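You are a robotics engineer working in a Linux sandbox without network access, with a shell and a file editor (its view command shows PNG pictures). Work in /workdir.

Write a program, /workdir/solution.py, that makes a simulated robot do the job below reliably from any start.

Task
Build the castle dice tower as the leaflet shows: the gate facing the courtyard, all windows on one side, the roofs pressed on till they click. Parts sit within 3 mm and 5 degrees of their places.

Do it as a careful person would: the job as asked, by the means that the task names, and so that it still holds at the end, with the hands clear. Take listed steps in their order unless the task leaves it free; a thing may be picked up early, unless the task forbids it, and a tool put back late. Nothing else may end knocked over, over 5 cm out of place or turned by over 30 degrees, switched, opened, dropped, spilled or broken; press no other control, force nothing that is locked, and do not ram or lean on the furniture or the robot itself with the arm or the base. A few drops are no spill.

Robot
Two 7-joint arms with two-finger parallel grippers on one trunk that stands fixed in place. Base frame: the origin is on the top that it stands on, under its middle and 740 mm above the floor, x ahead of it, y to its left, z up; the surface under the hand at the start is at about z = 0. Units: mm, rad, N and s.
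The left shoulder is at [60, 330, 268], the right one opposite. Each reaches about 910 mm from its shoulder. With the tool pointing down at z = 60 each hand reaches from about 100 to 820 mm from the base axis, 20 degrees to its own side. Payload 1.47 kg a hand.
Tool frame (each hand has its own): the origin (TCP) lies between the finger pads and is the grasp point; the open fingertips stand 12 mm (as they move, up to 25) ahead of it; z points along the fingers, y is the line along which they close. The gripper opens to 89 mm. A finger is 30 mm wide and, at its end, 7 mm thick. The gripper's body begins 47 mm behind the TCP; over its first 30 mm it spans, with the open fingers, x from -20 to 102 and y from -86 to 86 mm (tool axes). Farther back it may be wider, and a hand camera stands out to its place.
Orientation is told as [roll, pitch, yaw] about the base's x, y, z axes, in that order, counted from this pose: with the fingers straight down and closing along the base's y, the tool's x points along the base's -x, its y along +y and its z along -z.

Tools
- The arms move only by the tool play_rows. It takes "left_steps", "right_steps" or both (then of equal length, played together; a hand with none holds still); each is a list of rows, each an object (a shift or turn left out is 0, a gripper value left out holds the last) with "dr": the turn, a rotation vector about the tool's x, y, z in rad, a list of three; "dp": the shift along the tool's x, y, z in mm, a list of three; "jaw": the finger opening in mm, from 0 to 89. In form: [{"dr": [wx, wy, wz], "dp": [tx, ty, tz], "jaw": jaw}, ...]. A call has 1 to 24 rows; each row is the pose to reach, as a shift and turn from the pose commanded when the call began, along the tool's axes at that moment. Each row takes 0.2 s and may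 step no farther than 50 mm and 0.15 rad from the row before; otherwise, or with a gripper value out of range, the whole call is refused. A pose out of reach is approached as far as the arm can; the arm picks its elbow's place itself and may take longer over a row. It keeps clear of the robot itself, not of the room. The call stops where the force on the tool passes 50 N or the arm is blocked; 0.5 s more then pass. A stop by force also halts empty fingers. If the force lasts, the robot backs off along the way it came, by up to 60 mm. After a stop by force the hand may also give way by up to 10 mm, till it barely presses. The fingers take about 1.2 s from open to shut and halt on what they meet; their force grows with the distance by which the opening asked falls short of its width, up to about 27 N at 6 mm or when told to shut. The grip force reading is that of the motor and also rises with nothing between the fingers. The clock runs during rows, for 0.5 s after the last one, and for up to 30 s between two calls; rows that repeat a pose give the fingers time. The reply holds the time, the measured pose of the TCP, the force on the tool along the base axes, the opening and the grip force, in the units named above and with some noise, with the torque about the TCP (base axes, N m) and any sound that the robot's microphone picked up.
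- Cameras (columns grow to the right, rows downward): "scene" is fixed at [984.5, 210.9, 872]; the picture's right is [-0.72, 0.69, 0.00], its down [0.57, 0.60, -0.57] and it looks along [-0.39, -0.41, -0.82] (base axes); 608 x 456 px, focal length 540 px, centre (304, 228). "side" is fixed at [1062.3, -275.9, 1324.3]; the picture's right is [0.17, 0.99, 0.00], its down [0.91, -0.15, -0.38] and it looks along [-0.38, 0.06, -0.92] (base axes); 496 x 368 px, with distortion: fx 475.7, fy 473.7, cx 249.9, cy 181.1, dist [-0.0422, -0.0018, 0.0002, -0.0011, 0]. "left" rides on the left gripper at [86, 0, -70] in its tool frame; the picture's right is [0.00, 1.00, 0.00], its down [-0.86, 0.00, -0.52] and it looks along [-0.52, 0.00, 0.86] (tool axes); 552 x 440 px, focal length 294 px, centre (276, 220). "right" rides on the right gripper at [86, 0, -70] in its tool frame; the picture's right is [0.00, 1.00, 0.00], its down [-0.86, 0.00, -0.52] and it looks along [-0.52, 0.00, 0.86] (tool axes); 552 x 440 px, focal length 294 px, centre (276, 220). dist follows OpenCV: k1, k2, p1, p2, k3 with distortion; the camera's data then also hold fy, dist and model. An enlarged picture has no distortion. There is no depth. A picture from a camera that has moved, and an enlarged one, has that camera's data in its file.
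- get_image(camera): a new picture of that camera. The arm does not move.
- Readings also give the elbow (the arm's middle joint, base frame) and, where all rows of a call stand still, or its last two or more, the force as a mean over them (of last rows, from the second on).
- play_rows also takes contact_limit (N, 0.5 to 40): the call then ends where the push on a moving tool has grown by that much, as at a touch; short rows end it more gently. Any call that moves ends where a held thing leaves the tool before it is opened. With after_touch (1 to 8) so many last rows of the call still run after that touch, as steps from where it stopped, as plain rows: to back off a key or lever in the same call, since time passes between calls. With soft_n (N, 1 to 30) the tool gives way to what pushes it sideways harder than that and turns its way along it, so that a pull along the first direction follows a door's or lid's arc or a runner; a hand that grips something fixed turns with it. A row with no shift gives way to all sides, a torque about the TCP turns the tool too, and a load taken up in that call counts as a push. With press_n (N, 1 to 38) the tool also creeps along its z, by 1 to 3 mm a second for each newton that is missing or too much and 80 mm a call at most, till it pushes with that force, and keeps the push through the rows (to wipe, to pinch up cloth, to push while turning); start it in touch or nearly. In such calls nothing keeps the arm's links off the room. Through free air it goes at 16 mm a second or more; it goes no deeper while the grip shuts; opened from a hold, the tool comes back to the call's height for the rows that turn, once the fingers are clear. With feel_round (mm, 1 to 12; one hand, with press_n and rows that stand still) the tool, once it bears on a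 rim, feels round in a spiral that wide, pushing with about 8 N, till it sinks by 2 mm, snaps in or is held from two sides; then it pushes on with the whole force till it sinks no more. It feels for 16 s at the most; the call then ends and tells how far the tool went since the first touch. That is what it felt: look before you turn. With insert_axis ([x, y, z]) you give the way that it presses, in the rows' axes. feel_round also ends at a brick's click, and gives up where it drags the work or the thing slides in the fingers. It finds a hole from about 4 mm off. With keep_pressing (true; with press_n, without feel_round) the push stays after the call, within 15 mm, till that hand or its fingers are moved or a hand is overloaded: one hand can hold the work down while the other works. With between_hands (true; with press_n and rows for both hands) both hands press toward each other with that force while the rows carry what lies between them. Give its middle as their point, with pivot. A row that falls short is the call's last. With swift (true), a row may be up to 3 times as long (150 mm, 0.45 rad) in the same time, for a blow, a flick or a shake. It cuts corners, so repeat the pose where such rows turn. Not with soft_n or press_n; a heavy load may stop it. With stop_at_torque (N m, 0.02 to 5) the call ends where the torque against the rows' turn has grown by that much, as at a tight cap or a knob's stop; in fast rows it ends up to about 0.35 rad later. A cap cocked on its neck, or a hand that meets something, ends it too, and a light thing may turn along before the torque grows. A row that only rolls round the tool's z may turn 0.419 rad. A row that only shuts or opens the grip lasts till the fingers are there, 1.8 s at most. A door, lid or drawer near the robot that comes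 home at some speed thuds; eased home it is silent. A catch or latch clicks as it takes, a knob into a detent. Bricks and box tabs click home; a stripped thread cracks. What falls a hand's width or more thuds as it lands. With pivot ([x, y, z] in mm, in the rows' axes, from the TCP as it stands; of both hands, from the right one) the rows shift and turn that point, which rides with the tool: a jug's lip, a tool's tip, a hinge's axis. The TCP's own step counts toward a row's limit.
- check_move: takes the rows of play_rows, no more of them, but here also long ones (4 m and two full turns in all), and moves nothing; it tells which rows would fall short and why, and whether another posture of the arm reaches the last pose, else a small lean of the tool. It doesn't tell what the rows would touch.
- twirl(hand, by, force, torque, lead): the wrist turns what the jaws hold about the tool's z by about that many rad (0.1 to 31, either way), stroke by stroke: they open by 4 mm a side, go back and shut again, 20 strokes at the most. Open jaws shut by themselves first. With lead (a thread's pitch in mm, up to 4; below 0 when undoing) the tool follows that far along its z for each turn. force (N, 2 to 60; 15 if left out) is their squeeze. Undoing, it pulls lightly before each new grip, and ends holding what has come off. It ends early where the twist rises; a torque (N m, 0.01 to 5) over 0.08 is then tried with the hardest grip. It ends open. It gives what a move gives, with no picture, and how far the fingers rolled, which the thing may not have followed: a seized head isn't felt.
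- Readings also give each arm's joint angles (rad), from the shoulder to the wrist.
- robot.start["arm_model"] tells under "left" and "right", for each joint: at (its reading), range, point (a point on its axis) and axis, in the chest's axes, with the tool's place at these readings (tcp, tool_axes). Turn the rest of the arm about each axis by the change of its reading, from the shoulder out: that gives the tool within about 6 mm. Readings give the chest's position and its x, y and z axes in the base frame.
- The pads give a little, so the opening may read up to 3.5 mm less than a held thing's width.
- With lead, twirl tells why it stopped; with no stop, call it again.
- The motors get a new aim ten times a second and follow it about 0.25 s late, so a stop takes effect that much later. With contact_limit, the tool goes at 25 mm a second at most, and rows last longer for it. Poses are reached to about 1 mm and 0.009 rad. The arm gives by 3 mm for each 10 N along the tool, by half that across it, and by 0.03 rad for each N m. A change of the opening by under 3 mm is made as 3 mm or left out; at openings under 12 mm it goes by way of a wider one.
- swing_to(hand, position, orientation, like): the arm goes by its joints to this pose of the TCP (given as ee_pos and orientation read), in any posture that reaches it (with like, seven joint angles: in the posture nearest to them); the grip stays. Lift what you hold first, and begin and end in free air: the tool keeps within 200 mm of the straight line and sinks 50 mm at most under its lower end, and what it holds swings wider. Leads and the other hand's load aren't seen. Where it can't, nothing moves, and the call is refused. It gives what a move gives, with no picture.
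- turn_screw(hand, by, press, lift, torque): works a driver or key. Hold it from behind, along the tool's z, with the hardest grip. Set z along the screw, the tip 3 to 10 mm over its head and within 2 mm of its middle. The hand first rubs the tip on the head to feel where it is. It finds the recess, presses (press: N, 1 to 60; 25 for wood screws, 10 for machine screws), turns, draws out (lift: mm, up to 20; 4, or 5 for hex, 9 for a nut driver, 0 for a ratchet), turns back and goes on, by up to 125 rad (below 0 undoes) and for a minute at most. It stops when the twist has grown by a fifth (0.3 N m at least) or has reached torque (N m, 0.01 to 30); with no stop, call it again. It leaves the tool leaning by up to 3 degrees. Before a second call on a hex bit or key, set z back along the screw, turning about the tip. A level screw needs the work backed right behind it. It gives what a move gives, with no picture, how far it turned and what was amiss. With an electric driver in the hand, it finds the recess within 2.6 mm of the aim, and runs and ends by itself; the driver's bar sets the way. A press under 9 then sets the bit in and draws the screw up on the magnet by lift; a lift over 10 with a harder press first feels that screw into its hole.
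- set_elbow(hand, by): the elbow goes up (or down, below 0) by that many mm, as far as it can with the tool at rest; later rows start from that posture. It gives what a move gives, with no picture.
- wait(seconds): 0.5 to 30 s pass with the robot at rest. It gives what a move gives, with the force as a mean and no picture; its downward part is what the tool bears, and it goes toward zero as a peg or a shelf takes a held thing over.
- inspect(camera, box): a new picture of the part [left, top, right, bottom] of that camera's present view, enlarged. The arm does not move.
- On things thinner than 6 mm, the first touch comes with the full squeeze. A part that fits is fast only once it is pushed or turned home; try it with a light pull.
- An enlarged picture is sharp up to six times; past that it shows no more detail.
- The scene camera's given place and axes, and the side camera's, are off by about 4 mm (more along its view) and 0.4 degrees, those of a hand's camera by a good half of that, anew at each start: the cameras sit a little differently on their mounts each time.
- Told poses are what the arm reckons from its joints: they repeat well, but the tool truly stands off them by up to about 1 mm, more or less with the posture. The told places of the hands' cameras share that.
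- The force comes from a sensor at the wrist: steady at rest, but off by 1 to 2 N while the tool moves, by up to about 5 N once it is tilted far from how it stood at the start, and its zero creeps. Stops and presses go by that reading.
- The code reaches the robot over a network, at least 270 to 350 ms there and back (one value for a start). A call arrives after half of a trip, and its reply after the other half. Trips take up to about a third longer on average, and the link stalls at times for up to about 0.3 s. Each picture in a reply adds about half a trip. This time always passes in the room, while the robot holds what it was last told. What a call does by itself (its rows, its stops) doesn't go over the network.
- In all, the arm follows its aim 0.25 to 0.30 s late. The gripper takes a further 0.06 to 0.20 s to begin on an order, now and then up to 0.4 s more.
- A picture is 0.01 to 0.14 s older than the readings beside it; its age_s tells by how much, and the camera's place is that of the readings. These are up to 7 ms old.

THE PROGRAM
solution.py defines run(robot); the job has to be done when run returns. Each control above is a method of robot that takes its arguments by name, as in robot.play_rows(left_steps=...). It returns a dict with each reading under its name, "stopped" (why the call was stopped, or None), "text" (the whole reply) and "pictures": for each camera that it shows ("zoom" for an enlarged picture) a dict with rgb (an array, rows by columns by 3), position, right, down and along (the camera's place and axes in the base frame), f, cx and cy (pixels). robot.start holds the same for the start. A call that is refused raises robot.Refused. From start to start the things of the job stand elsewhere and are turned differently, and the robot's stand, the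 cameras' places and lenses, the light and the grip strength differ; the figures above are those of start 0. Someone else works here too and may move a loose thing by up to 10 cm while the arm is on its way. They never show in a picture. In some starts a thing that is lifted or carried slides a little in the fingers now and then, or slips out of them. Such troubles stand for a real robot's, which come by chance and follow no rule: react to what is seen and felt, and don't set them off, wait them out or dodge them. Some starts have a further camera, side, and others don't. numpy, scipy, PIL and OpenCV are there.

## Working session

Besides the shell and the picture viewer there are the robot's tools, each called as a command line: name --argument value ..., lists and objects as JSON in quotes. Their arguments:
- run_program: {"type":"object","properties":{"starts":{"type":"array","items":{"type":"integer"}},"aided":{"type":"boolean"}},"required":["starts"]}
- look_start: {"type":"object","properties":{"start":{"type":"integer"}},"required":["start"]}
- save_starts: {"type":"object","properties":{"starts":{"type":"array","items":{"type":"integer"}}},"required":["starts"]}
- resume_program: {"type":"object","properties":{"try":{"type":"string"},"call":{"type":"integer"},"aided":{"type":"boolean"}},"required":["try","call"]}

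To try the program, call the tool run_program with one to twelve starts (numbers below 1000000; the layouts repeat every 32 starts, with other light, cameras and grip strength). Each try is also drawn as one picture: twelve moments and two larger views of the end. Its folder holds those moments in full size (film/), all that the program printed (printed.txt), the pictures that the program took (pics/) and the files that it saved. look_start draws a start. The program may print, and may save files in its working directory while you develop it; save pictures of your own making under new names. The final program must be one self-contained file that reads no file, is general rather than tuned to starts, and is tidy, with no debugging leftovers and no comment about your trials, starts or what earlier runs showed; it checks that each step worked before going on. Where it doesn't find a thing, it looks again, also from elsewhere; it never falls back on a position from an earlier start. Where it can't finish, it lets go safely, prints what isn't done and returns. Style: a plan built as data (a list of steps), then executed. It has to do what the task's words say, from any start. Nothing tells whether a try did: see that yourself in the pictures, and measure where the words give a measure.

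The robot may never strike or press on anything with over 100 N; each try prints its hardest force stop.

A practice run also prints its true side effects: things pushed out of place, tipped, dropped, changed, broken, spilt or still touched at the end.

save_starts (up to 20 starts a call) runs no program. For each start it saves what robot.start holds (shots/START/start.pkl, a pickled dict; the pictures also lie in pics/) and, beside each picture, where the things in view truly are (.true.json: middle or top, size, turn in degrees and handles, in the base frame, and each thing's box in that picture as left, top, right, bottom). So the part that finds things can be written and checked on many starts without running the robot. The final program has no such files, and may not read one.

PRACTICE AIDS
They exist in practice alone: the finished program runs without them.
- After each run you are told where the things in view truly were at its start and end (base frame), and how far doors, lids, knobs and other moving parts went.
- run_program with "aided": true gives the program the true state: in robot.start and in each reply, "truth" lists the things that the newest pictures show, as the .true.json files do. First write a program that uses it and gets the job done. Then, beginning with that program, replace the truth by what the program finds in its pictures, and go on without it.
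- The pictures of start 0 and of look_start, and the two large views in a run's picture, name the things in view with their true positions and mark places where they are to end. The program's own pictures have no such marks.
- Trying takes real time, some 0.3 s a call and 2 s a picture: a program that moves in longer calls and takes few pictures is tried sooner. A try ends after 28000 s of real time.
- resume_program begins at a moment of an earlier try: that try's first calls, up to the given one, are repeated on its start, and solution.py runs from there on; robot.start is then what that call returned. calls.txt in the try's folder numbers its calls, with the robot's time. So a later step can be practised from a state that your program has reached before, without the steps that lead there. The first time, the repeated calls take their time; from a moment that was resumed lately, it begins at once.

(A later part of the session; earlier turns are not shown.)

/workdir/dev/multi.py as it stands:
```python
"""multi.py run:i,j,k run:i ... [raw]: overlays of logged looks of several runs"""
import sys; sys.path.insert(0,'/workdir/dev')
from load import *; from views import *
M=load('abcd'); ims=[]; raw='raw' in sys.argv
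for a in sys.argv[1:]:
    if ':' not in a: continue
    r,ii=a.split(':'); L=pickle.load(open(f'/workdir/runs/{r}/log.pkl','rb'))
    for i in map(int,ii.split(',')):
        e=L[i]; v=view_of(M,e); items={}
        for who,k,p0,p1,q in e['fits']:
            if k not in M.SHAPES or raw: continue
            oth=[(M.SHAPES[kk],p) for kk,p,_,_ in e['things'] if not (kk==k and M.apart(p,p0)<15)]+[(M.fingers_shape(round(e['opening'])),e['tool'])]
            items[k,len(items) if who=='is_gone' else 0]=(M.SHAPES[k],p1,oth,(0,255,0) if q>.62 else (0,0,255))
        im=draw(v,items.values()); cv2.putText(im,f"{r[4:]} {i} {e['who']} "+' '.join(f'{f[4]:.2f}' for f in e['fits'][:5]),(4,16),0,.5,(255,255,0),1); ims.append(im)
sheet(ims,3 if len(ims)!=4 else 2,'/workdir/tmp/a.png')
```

```bash
cd /workdir && awk '/in red pennant attempt 4/{f=1} f' runs/023_start51/dev.txt | cut -c1-190 | head -120;  grep -n "== red" runs/023_start51/dev.txt | cut -c1-200
```

```text
   in red pennant attempt 4 False d[0.58 1.12 0.07] r[ 0.05 -0.35 -0.15]
    #446 t834 r play_ build_in<fetch n4  p[388.2 -22.  120.8] F[ 0.2 -0.1  0.3] o5.0  
    #447 t835 r play_ mouth_seen<build_in n3 {'contact_limit': 4.0} p[387.9 -23.  120.9] F[0.1 0.1 0.3] o5.0  
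    #449 look 72 mouth_seen
      measure_load red pennant q0.50 d[0.17 0.04 0.  ] r[ 0.04 -0.12 -0.38]
      wide q0.55 d[4.72 0.14 0.31] r[ 0.19 -5.44 -0.47]
      holds d[4.72 0.14 0.31] r[ 0.19 -5.44 -0.47] in tool [-0.89  0.04 60.69]
      follow pillar q0.83 d[-0.07 -0.21  0.11] r[-0.    0.   -0.03]
    #450 t839 r play_ aim<drop_in n3 {'contact_limit': 4.0} p[387.3 -24.  117.1] F[0.2 0.1 0.5] o5.0  
         rel d[-0.34 -0.96  4.11] r[ 0.53  0.35 -0.18]
    #451 t844 r play_ drop_in<build_in n24 {'contact_limit': 2.0} p[387.9 -23.3  99.2] F[0.2 0.3 1.3] o5.0  stopped in row 21 (right hand): the force on the tool changed by as much as was as
         rel d[ -0.16  -0.46 -13.8 ] r[ 0.14  0.12 -0.17]
   in red pennant attempt 5 True d[ -0.16  -0.46 -13.8 ] r[ 0.14  0.12 -0.17]
    #452 t846 r play_ jaw<release n1  p[386.6 -23.9  99.1] F[0.1 0.2 0.2] o12.9  
    #453 t847 r play_ release<build_in n4  p[387.1 -23.2 154.3] F[0.  0.  0.5] o12.9  
    #455 look 73 confirm
      follow pillar q0.79 d[ 0.02  0.09 -0.02] r[-0.    0.   -0.29]
      confirm red pennant q0.76 d[-2.3   0.54  1.01] r[2.78 3.98 0.34]
   snapshot 455
== red pennant  left c0.3 tilt 0>0 w4.7 from [386.24 -20.16  38.29] h-44.7 l0.0 to [387.49 -22.97  37.85] h-135.1 l0.0 (0s)
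    #456 t851 l play_ jaw<approach n1  p[330.8 499.5 329.8] F[-0.1 -0.1 -0.4] o16.8  
    #457 t854 r swing move<park n1  p[ 329.1 -499.9  330.3] F[ 0.5 -0.2  0.7] o12.9  
    #458 t857 l swing move<travel n1  p[386.9 -20.7 213.8] F[-0.3 -0.2  0.1] o16.8  
    #459 t858 l play_ move<travel n4  p[385.9 -19.6 153.4] F[ 0.  -0.4 -0.1] o16.8  
    #461 look 74 sight
      sight red pennant q0.69 d[-1.32 -1.68  1.41] r[ 1.1   7.79 -0.34]
      search red pennant 1s 0.57@348,11L 0.42@352,10L 0.38@375,-13 0.39@347,12L 0.37@356,2L 0.31@372,-9
      sight red pennant q0.73 d[7.21 1.47 4.86] r[ 1.4  -5.87  0.45]
      seen red pennant [384.13 -20.43  39.7 ] h-44.9 l7.9
== red pennant  left c0.0 tilt 8>0 w4.7 from [384.13 -20.43  39.7 ] h-44.9 l7.9 to [387.49 -22.97  37.85] h-135.1 l0.0 (0s)
    #462 t864 l play_ move<travel n4  p[389.3 -27.2 154.6] F[-0.5 -0.2 -0.2] o16.8  
    #464 look 75 sight
      sight red pennant q0.79 d[3.99 0.9  0.26] r[ 1.24 -3.95  0.3 ]
      search red pennant 1s 0.46@400,21L 0.46@349,15L 0.40@370,-6 0.35@374,-10 0.40@345,18L 0.38@339,24L
      seen red pennant [387.59 -22.61  39.43] h-44.7 l4.5
    #465 t869 l play_ take<fetch n3  p[388.2 -27.  139.8] F[-0.2 -0.3  0.3] o16.8  
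    #466 t873 l play_ take<fetch n13 {'contact_limit': 5} p[388.7 -26.2  99.5] F[-0.3 -0.2 -0.2] o16.8  
    #467 t874 l play_ jaw<take n1  p[388.7 -26.2  99.6] F[-0.3 -0.1 -0.2] o5.0  
    #468 t876 l play_ fetch<attempt n4  p[389.1 -26.9 154.6] F[-0.2 -0.3 -0.1] o5.0  
    #469 t879 l swing move<travel n1  p[388.8 -22.1 153.4] F[-0.3 -0.1 -0.4] o5.0  
    #470 t881 l play_ mouth_seen<build_in n6 {'contact_limit': 4.0} p[387.6 -21.6 134.5] F[ 0.2 -0.1  0. ] o5.0  
    #472 look 76 mouth_seen
      measure_load red pennant q0.70 d[ 1.11  0.03 -0.02] r[-0.3  -1.05 -1.11]
      wide q0.70 d[ 0.56  0.04 -0.9 ] r[-0.25 -1.33 -0.83]
      holds d[ 1.11  0.03 -0.02] r[-0.3  -1.05 -1.11] in tool [ 1.29 -0.03 60.31]
      follow pillar q0.23 d[0.99 3.87 0.09] r[-0.    0.    0.18]
    #473 t885 l play_ mouth_seen<build_in n4  p[387.  -21.9 189.4] F[-0.1 -0.2  0. ] o5.0  
    #474 t888 l swing move<travel n1  p[514.9 -26.3 285.6] F[-0.5 -0.3  0.1] o5.0  
    #476 look 77 overview
      search courtyard 1s 0.68@471,8 0.44@441,-21 0.30@461,17 0.23@494,18 0.09@435,59 0.03@453,103
      seen courtyard [471.15   8.39  -0.46] h-135.2 l0.2
    #477 t894 l swing move<travel n1  p[388.6 -21.7 152.8] F[-0.1 -0.1  0.2] o5.0  
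    #478 t896 l play_ mouth_seen<build_in n6 {'contact_limit': 4.0} p[388.8 -22.  134.1] F[-0.1 -0.1  0.3] o5.0  
    #480 look 78 mouth_seen
      measure_load red pennant q0.72 d[ 0.1   0.04 -0.04] r[ 0.16 -0.06  0.57]
      wide q0.64 d[-0.45  0.04 -0.84] r[ 0.14 -0.29  0.43]
      holds d[ 0.1   0.04 -0.04] r[ 0.16 -0.06  0.57] in tool [ 1.38 -0.06 60.35]
      follow pillar q0.26 d[ 0.88 -2.01 -0.04] r[-0.   0.   0.3]
    #481 t899 l play_ mouth_seen<build_in n4  p[388.9 -21.1 189.7] F[-0.3  0.2 -0.2] o5.0  
    #482 t902 l swing move<travel n1  p[515.5 -26.6 285.5] F[-0.4  0.  -0.1] o5.0  
    #484 look 79 overview
      search courtyard 1s 0.69@471,9 0.43@439,-23 0.29@465,16 0.25@494,15 0.10@437,60 0.07@425,85
      seen courtyard [470.9    8.55  -0.23] h-135.1 l0.1
    #485 t907 l swing move<travel n1  p[387.8 -21.6 153.9] F[-0.2 -0.2 -0.2] o5.0  
    #486 t909 l play_ mouth_seen<build_in n6 {'contact_limit': 4.0} p[389.5 -22.2 134.4] F[ 0.  -0.1 -0.1] o5.0  
    #488 look 80 mouth_seen
      measure_load red pennant q0.76 d[ 0.1  -0.   -0.04] r[-0.02 -0.11  0.25]
      wide q0.69 d[-0.21  0.   -0.49] r[-0.01 -0.23  0.23]
      holds d[ 0.1  -0.   -0.04] r[-0.02 -0.11  0.25] in tool [ 1.49 -0.06 60.39]
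      follow pillar q0.23 d[ 0.77 -1.98 -0.04] r[ 0.    0.   -0.65]
    #489 t913 l play_ mouth_seen<build_in n4  p[389.2 -22.8 189.6] F[-0.2  0.   0. ] o5.0  
    #490 t916 l swing move<travel n1  p[515.8 -26.2 285.1] F[-0.2  0.  -0.1] o5.0  
    #492 look 81 overview
      search courtyard 1s 0.69@471,9 0.43@441,-21 0.30@461,13 0.25@495,15 0.09@436,60 0.05@453,106
      seen courtyard [471.07   8.68  -0.27] h-135.2 l0.1
    #493 t921 l swing move<travel n1  p[388.8 -21.  152.7] F[-0.4 -0.2 -0.3] o5.0  
fetch: the pillar does not show under the red pennant
    #494 t924 l swing move<travel n1  p[387.8 -26.7 154.9] F[ 0.3  0.  -0.4] o5.0  
    #496 look 82 set_down
      measure_load red pennant q0.60 d[-0.   -0.14 -0.06] r[-0.2   0.05 -0.19]
      wide q0.62 d[-0.68 -0.13 -1.15] r[-0.22 -0.42 -0.23]
      holds d[-0.68 -0.13 -1.15] r[-0.22 -0.42 -0.23] in tool [ 0.82  0.07 61.54]
    #497 t929 l play_ aim<set_down n10 {'contact_limit': 4.0} p[389.7 -29.2 118.6] F[ 0.  -0.2  0.5] o5.0  stopped in row 10 (left hand): the force on the tool changed by as much as was aske
    #498 t931 l play_ jaw<release n1  p[389.6 -29.1 118.5] F[-0.1 -0.1 -0.4] o12.9  
    #499 t932 l play_ release<set_down n4  p[390.1 -29.3 174.2] F[-0.2 -0.4 -0.3] o12.9  
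    #500 t934 l swing move<travel n1  p[516.4 -26.1 284.8] F[-0.3 -0.3 -0.3] o12.9  
    #501 t936 l play_ jaw<hover_over n1  p[515.9 -26.4 284.8] F[-0.4 -0.3 -0.2] o88.8  
    #503 look 83 check
      follow courtyard q0.89 d[ 0.27 -0.17 -0.02] r[-0.    0.    0.05]
      is_gone roof q0.91 d[-2.32 -0.79  0.45] r[-0.   -0.07  0.06]
      is_gone roof q0.92 d[ 1.14 -2.1   0.37] r[-0.01  0.08  0.01]
      is_gone roof q0.87 d[-1.57  1.44 -0.37] r[ 0.01 -0.02  0.  ]
      is_gone long rampart q0.93 d[0.32 0.07 0.07] r[-0.03  0.03 -0.02]
      is_gone pillar q0.81 d[-0.06  0.15  0.08] r[-0.05 -0.02 -0.23]
      is_gone long rampart q0.93 d[0.28 0.33 0.35] r[0.02 0.05 0.  ]
      is_gone pillar q0.42 d[ 0.52  1.75 -0.04] r[0.02 0.02 0.15]
    #504 look 84 is_gone
      is_gone pillar q0.26 d[0.47 1.63 0.15] r[0.18 0.1  1.83]
check: a pillar has left its seat
   snapshot 504
    #505 t941 l swing move<travel n1  p[427.6 -64.  285.4] F[-0.3  0.1 -0.3] o88.8  
    #507 look 85 overview
      is_gone red pennant q0.00 d[3.12 3.46 0.6 ] r[ 0.89  2.19 -6.85]
    #508 look 86 is_gone
      is_gone red pennant q0.00 d[1.62 1.57 0.22] r[-1.14  0.9  -0.55]
      search pillar 5s 0.68@180,-49 0.65@417,-69L 0.56@394,-29 0.61@208,-71L 0.56@452,-59 0.54@390,-25
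    #509 look 87 take_stock
      take_stock pillar q0.36 d[-0.07 -0.46 -0.44] r[ 0.07  0.03 -0.44]
      search pillar 1s 0.37@180,-49 0.34@176,-49 0.33@185,-49 0.37@207,-71L 0.41@162,-43L 0.30@173,-43
      take_stock pillar q0.48 d[-9.85  1.04 -6.04] r[-1.52 10.63  3.25]
    #510 look 88 take_stock
      take_stock pillar q0.47 d[ 0.2  -0.27 -0.11] r[-2.93  0.05  0.28]
      search pillar 1s 0.49@418,-67L 0.43@394,-29 0.43@387,-36L 0.25@401,-50 0.29@388,-14L 0.29@410,-10L
      take_stock pillar q0.51 d[-17.68  -2.52  -6.87] r[ -1.86 -28.34   2.87]
    #511 look 89 take_stock
      take_stock pillar q0.41 d[-0.14  0.26 -0.8 ] r[0.12 0.22 0.26]
      search pillar 1s 0.41@394,-29 0.35@390,-26 0.35@416,-50L 0.34@374,-35L 0.33@406,-58L 0.33@411,-62L
      take_stock pillar q0.86 d[-0.06  9.76  0.88] r[11.96  0.09  0.38]
      seen pillar [386.93 -22.39  13.93] h44.7 l12.1
      search red pennant 1s 0.91@437,-117L 0.90@437,-117L 0.70@418,-104 0.71@394,-87L 0.71@394,-87L 0.70@437,-117L
682:== red pennant RELAY right c0.0 tilt 3>0 w4.7 from [178.8  125.96   4.22] h134.8 l3.3 to [387.74 -23.72  37.73] h-15.1 l0.0 (1s)
697:== red pennant RELAY right c0.1 tilt 3>0 w4.7 from [178.8  125.96   4.22] h134.8 l3.3 to [387.49 -22.97  37.85] h-45.1 l0.0 (1s)
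800:== red pennant  left c0.3 tilt 0>0 w4.7 from [386.24 -20.16  38.29] h-44.7 l0.0 to [387.49 -22.97  37.85] h-135.1 l0.0 (0s)
810:== red pennant  left c0.0 tilt 8>0 w4.7 from [384.13 -20.43  39.7 ] h-44.9 l7.9 to [387.49 -22.97  37.85] h-135.1 l0.0 (0s)
```

```bash
cd /workdir && sed -n 676,735p runs/023_start51/dev.txt | cut -c1-170; grep -n "pennant" runs/023_start51/dev.txt | head -8 | cut -c1-170; python dev/multi.py 023_start51:62,63,64,66,73,74,75,76,89
```

```text
    #391 t741 r swing move<travel n1  p[548.1  54.6 286. ] F[0.  0.  0.2] o0.0  
    #392 t743 r play_ press<attempt n4  p[548.4  54.5 234.7] F[0.2 0.2 0.1] o0.0  
    #393 t745 r play_ press<attempt n14 {'contact_limit': 3} p[548.6  54.9 232. ] F[-0.1 -0.2  1.4] o0.0  stopped in row 7 (right hand): the force on the tool changed by 
    #394 t747 r play_ press<attempt n6 {'press_n': 20} p[551.5  56.1 229.8] F[-0.1 -0.5 18.7] o0.0 ['heard: snap'] 
    #395 t748 r play_ press<attempt n3  p[548.6  54.4 230.6] F[0.3 0.2 2.9] o0.0  
   snapshot 395
== red pennant RELAY right c0.0 tilt 3>0 w4.7 from [178.8  125.96   4.22] h134.8 l3.3 to [387.74 -23.72  37.73] h-15.1 l0.0 (1s)
fetch: the right arm finds no clear way
    #396 t751 r play_ lift_off<let_go n4  p[547.9  54.4 283.9] F[ 0.  -0.2  0.5] o0.0  
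    #397 t754 r swing move<travel n1  p[514.4  44.1 285.6] F[-0.4  0.   0.1] o0.0  
    #398 t756 r play_ jaw<hover_over n1  p[514.6  44.3 284.8] F[0.2 0.2 0.3] o88.8  
    #400 look 64 check
      follow courtyard q0.80 d[-0.38 -0.78  0.12] r[-0.   -0.    0.05]
      is_gone roof q0.91 d[ 0.08 -0.74 -0.12] r[0.04 0.12 0.72]
      is_gone roof q0.95 d[-0.9  -0.43  0.03] r[-0.1  -0.09 -1.15]
      is_gone roof q0.94 d[ 0.22 -0.96  0.38] r[-0.08 -0.01  0.97]
      is_gone roof q0.84 d[-1.11  0.11  0.57] r[ 0.15  0.06 -0.07]
      is_gone short rampart q0.96 d[ 0.49 -0.22  0.03] r[-0.01  0.03 -0.01]
      is_gone pillar q0.93 d[-0.25  0.3   0.12] r[-0.02 -0.02  0.69]
      is_gone pillar q0.77 d[-0.01 -0.43  0.17] r[ 0.03  0.07 -0.72]
   snapshot 400
== red pennant RELAY right c0.1 tilt 3>0 w4.7 from [178.8  125.96   4.22] h134.8 l3.3 to [387.49 -22.97  37.85] h-45.1 l0.0 (1s)
    #401 t761 r play_ jaw<approach n1  p[514.6  44.3 284.8] F[-0.2  0.1  0.4] o16.8  
    #402 t764 r swing move<travel n1  p[175.4 128.1 119.7] F[-0.2  0.4  0.2] o16.8  
    #404 look 65 sight
      sight red pennant q0.73 d[0.33 2.42 0.72] r[1.48 1.53 0.55]
      search red pennant 2s 0.72@177,125 0.28@162,140 0.28@163,140 0.31@174,127L 0.24@163,139 0.27@138,164L
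      seen red pennant [176.82 124.52   4.89] h135.4 l4.9
    #405 t769 r play_ take<fetch n3  p[173.8 129.  105.8] F[ 0.2 -0.2  0.2] o16.8  
    #406 t773 r play_ take<fetch n13 {'contact_limit': 5} p[173.4 128.2  65.4] F[-0.2  0.3  0.3] o16.8  
    #407 t774 r play_ jaw<take n1  p[173.6 128.4  65.4] F[0.5 0.9 0.1] o5.0  
    #408 t776 r play_ fetch<attempt n4  p[173.9 128.  120.9] F[-0.1  0.   0.4] o5.0  
    #409 t781 r swing move<travel n1  p[387.2 -23.  153.2] F[-0.2  0.6  0.4] o5.0  
    #410 t783 r play_ mouth_seen<build_in n6 {'contact_limit': 4.0} p[388.4 -22.7 134.4] F[ 0.1 -0.1  0.4] o5.0  
    #412 look 66 mouth_seen
      measure_load red pennant q0.69 d[-0.47  0.03 -0.01] r[-0.09 -0.3  -0.7 ]
      wide q0.62 d[ 0.21 -0.    1.99] r[-0.14 -3.48 -0.79]
      holds d[-0.47  0.03 -0.01] r[-0.09 -0.3  -0.7 ] in tool [ 1.12  0.03 60.72]
      follow pillar q0.83 d[ 0.41 -0.62  0.19] r[-0.   0.  -0.1]
    #413 t787 r play_ mouth_seen<build_in n5 {'contact_limit': 4.0} p[387.9 -21.5 120.7] F[ 0.1 -0.1  0.5] o5.0  
    #415 look 67 mouth_seen
      measure_load red pennant q0.82 d[-0.06 -0.01 -0.  ] r[0.03 0.08 0.2 ]
      holds d[-0.06 -0.01 -0.  ] r[0.03 0.08 0.2 ] in tool [ 1.18  0.02 60.72]
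      follow pillar q0.83 d[ 0.02  0.07 -0.01] r[-0.    0.   -0.11]
    #416 t791 r play_ aim<drop_in n3 {'contact_limit': 4.0} p[387.7 -23.5 116.4] F[0.  0.3 0.3] o5.0  
         rel d[ 0.75 -0.07  3.65] r[ 0.67 -0.33  0.48]
    #417 t792 r play_ aim<drop_in n3 {'contact_limit': 4.0} p[388.3 -22.4 116.3] F[-0.1 -0.1  0.3] o5.0  
         rel d[-0.32  0.15  3.56] r[-0.26  0.34 -0.04]
    #418 t794 r play_ drop_in<build_in n24 {'contact_limit': 2.0} p[389.  -22.1 113.2] F[-0.1 -0.1  0.8] o5.0  stopped in row 6 (right hand): the force on the tool change
         rel d[0.15 0.32 0.46] r[-0.77  0.17 -0.05]
   in red pennant attempt 0 False d[0.15 0.32 0.46] r[-0.77  0.17 -0.05]
      holds d[ 0.09  0.   -0.14] r[-0.  0. -0.] in tool [ 1.09  0.02 60.86]
    #419 t795 r play_ build_in<fetch n3  p[388.1 -22.5 121.1] F[ 0.1 -0.2  0.2] o5.0  
    #420 t797 r play_ mouth_seen<build_in n3 {'contact_limit': 4.0} p[388.1 -22.6 121.1] F[ 0.1 -0.1  0.2] o5.0  
    #422 look 68 mouth_seen
      measure_load red pennant q0.58 d[-0.46  0.01  0.02] r[-0.01  0.58 -0.13]
      wide q0.56 d[ 2.34  0.1  -0.31] r[ 0.1  -2.11 -0.41]
      holds d[-0.46  0.01  0.02] r[-0.01  0.58 -0.13] in tool [ 1.55  0.04 60.84]
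      follow pillar q0.82 d[ 0.1  -0.23  0.07] r[-0.   0.   0.1]
    #423 t800 r play_ aim<drop_in n3 {'contact_limit': 4.0} p[388.2 -22.7 117.6] F[ 0.2 -0.2  0.4] o5.0  
52:      search red pennant 1s 0.78@179,126 0.74@166,135 0.62@161,140 0.62@175,127 0.55@135,152L 0.55@177,121L
54:      take_stock red pennant q0.95 d[-0.05 -0.22 -0.03] r[-0.4  -0.46 -0.63]
55:      seen red pennant [178.8  125.96   4.22] h134.8 l3.3
56:      search yellow pennant 2s 0.77@132,172 0.77@131,172 0.74@133,171 0.74@116,184 0.62@124,174 0.59@128,175
58:      take_stock yellow pennant q0.89 d[-0.92 -0.56  0.1 ] r[-0.91  0.46 -0.81]
59:      seen yellow pennant [133.14 171.64   4.22] h134.8 l3.4
682:== red pennant RELAY right c0.0 tilt 3>0 w4.7 from [178.8  125.96   4.22] h134.8 l3.3 to [387.74 -23.72  37.73] h-15.1 l0.0 (1s)
697:== red pennant RELAY right c0.1 tilt 3>0 w4.7 from [178.8  125.96   4.22] h134.8 l3.3 to [387.49 -22.97  37.85] h-45.1 l0.0 (1s)
```

View /workdir/tmp/a.png

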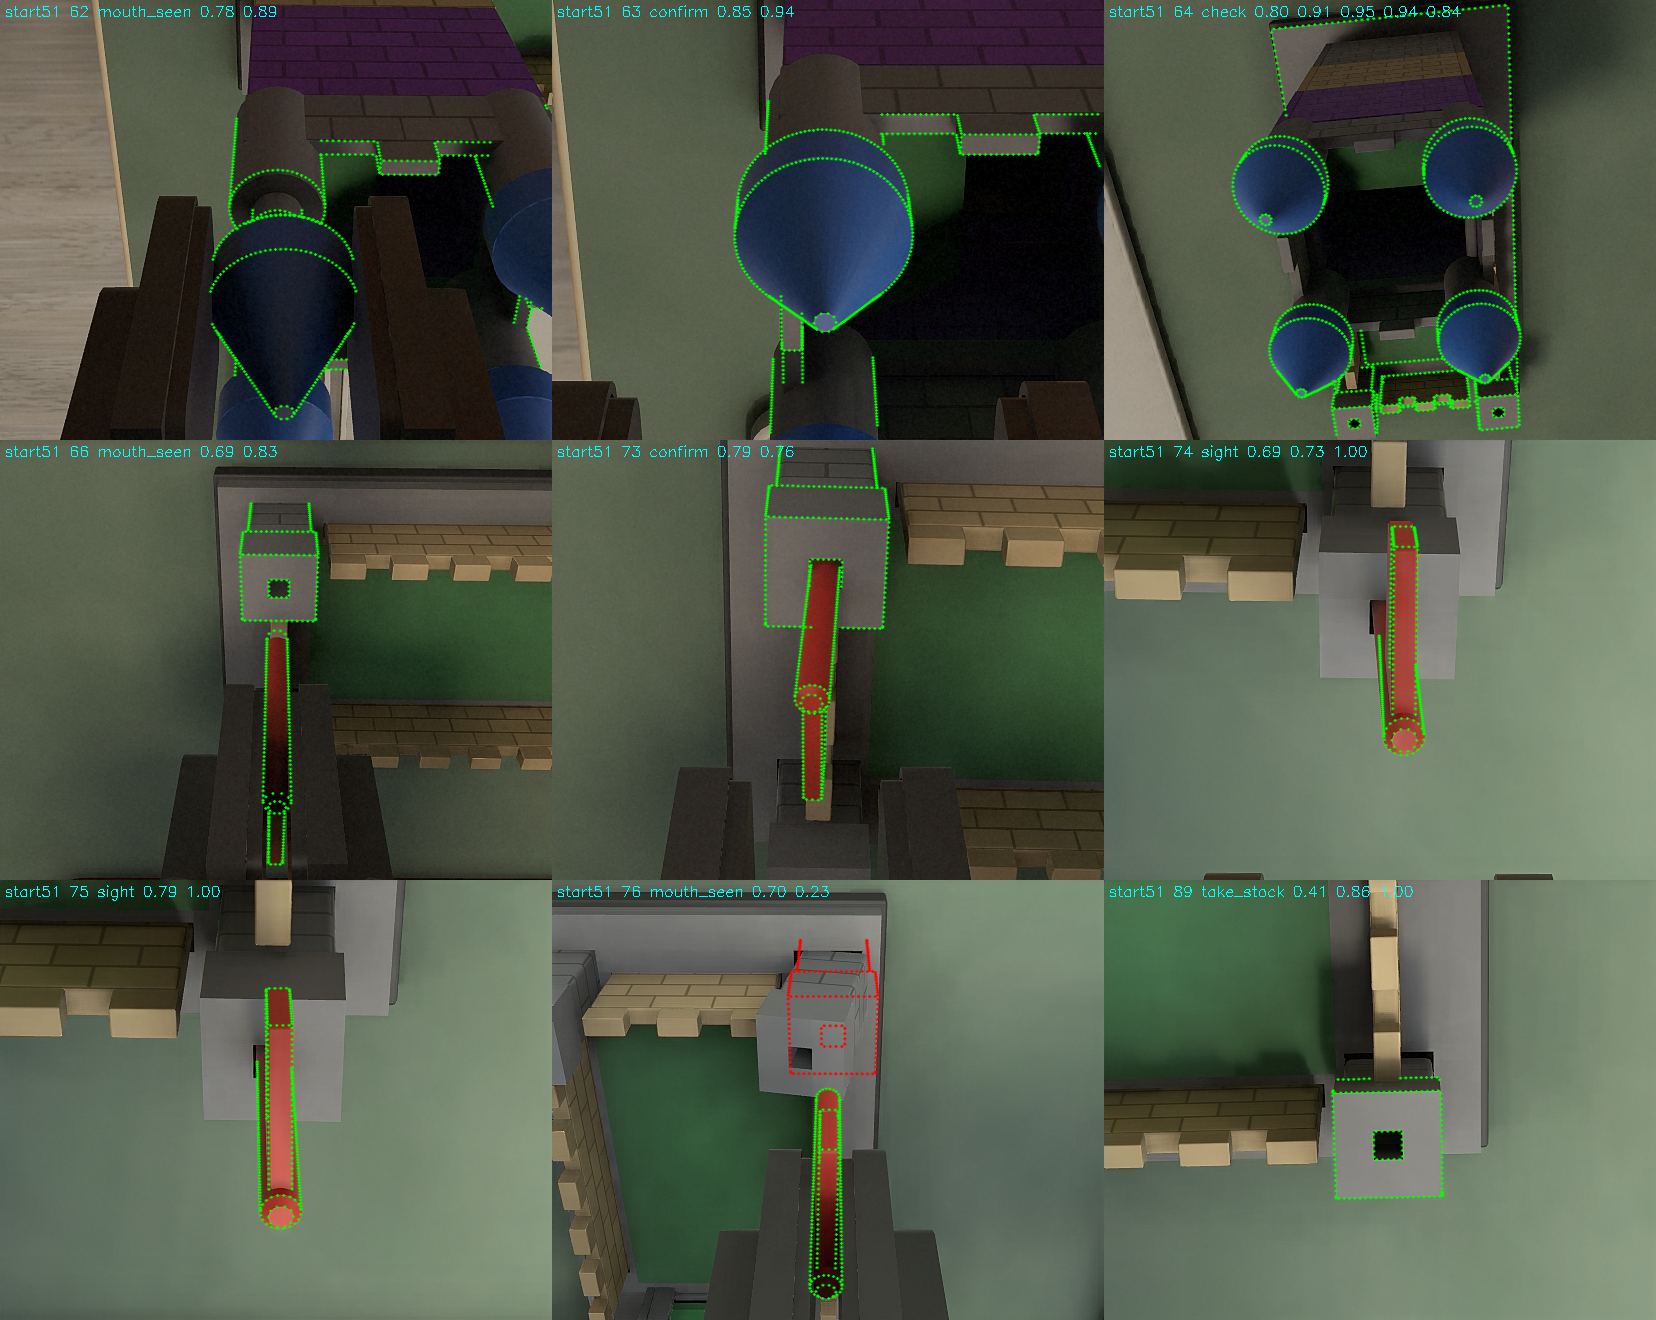

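```bash
cd /workdir && cat dev/multi.py; python dev/multi.py 023_start51:65,66,67,68,71,72; cp tmp/a.png tmp/b.png; python dev/multi.py 023_start51:65,66,67,68,71,72 raw; python -c "
import cv2,numpy as np
a,b=cv2.imread('tmp/b.png'),cv2.imread('tmp/a.png')
t=lambda im:[im[440*r:440*r+440,552*c+176:552*c+376] for r in (0,1) for c in range(3)]
cv2.imwrite('tmp/a.png',cv2.resize(np.vstack([np.hstack(t(a)),np.hstack(t(b))]),None,fx=1.5,fy=1.5,interpolation=cv2.INTER_CUBIC))"
```

```text
"""multi.py run:i,j,k run:i ... [raw]: overlays of logged looks of several runs"""
import sys; sys.path.insert(0,'/workdir/dev')
from load import *; from views import *
M=load('abcd'); ims=[]; raw='raw' in sys.argv
for a in sys.argv[1:]:
    if ':' not in a: continue
    r,ii=a.split(':'); L=pickle.load(open(f'/workdir/runs/{r}/log.pkl','rb'))
    for i in map(int,ii.split(',')):
        e=L[i]; v=view_of(M,e); items={}
        for who,k,p0,p1,q in e['fits']:
            if k not in M.SHAPES or raw: continue
            oth=[(M.SHAPES[kk],p) for kk,p,_,_ in e['things'] if not (kk==k and M.apart(p,p0)<15)]+[(M.fingers_shape(round(e['opening'])),e['tool'])]
            items[k,len(items) if who=='is_gone' else 0]=(M.SHAPES[k],p1,oth,(0,255,0) if q>.62 else (0,0,255))
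        im=draw(v,items.values()); cv2.putText(im,f"{r[4:]} {i} {e['who']} "+' '.join(f'{f[4]:.2f}' for f in e['fits'][:5]),(4,16),0,.5,(255,255,0),1); ims.append(im)
sheet(ims,3 if len(ims)!=4 else 2,'/workdir/tmp/a.png')
```

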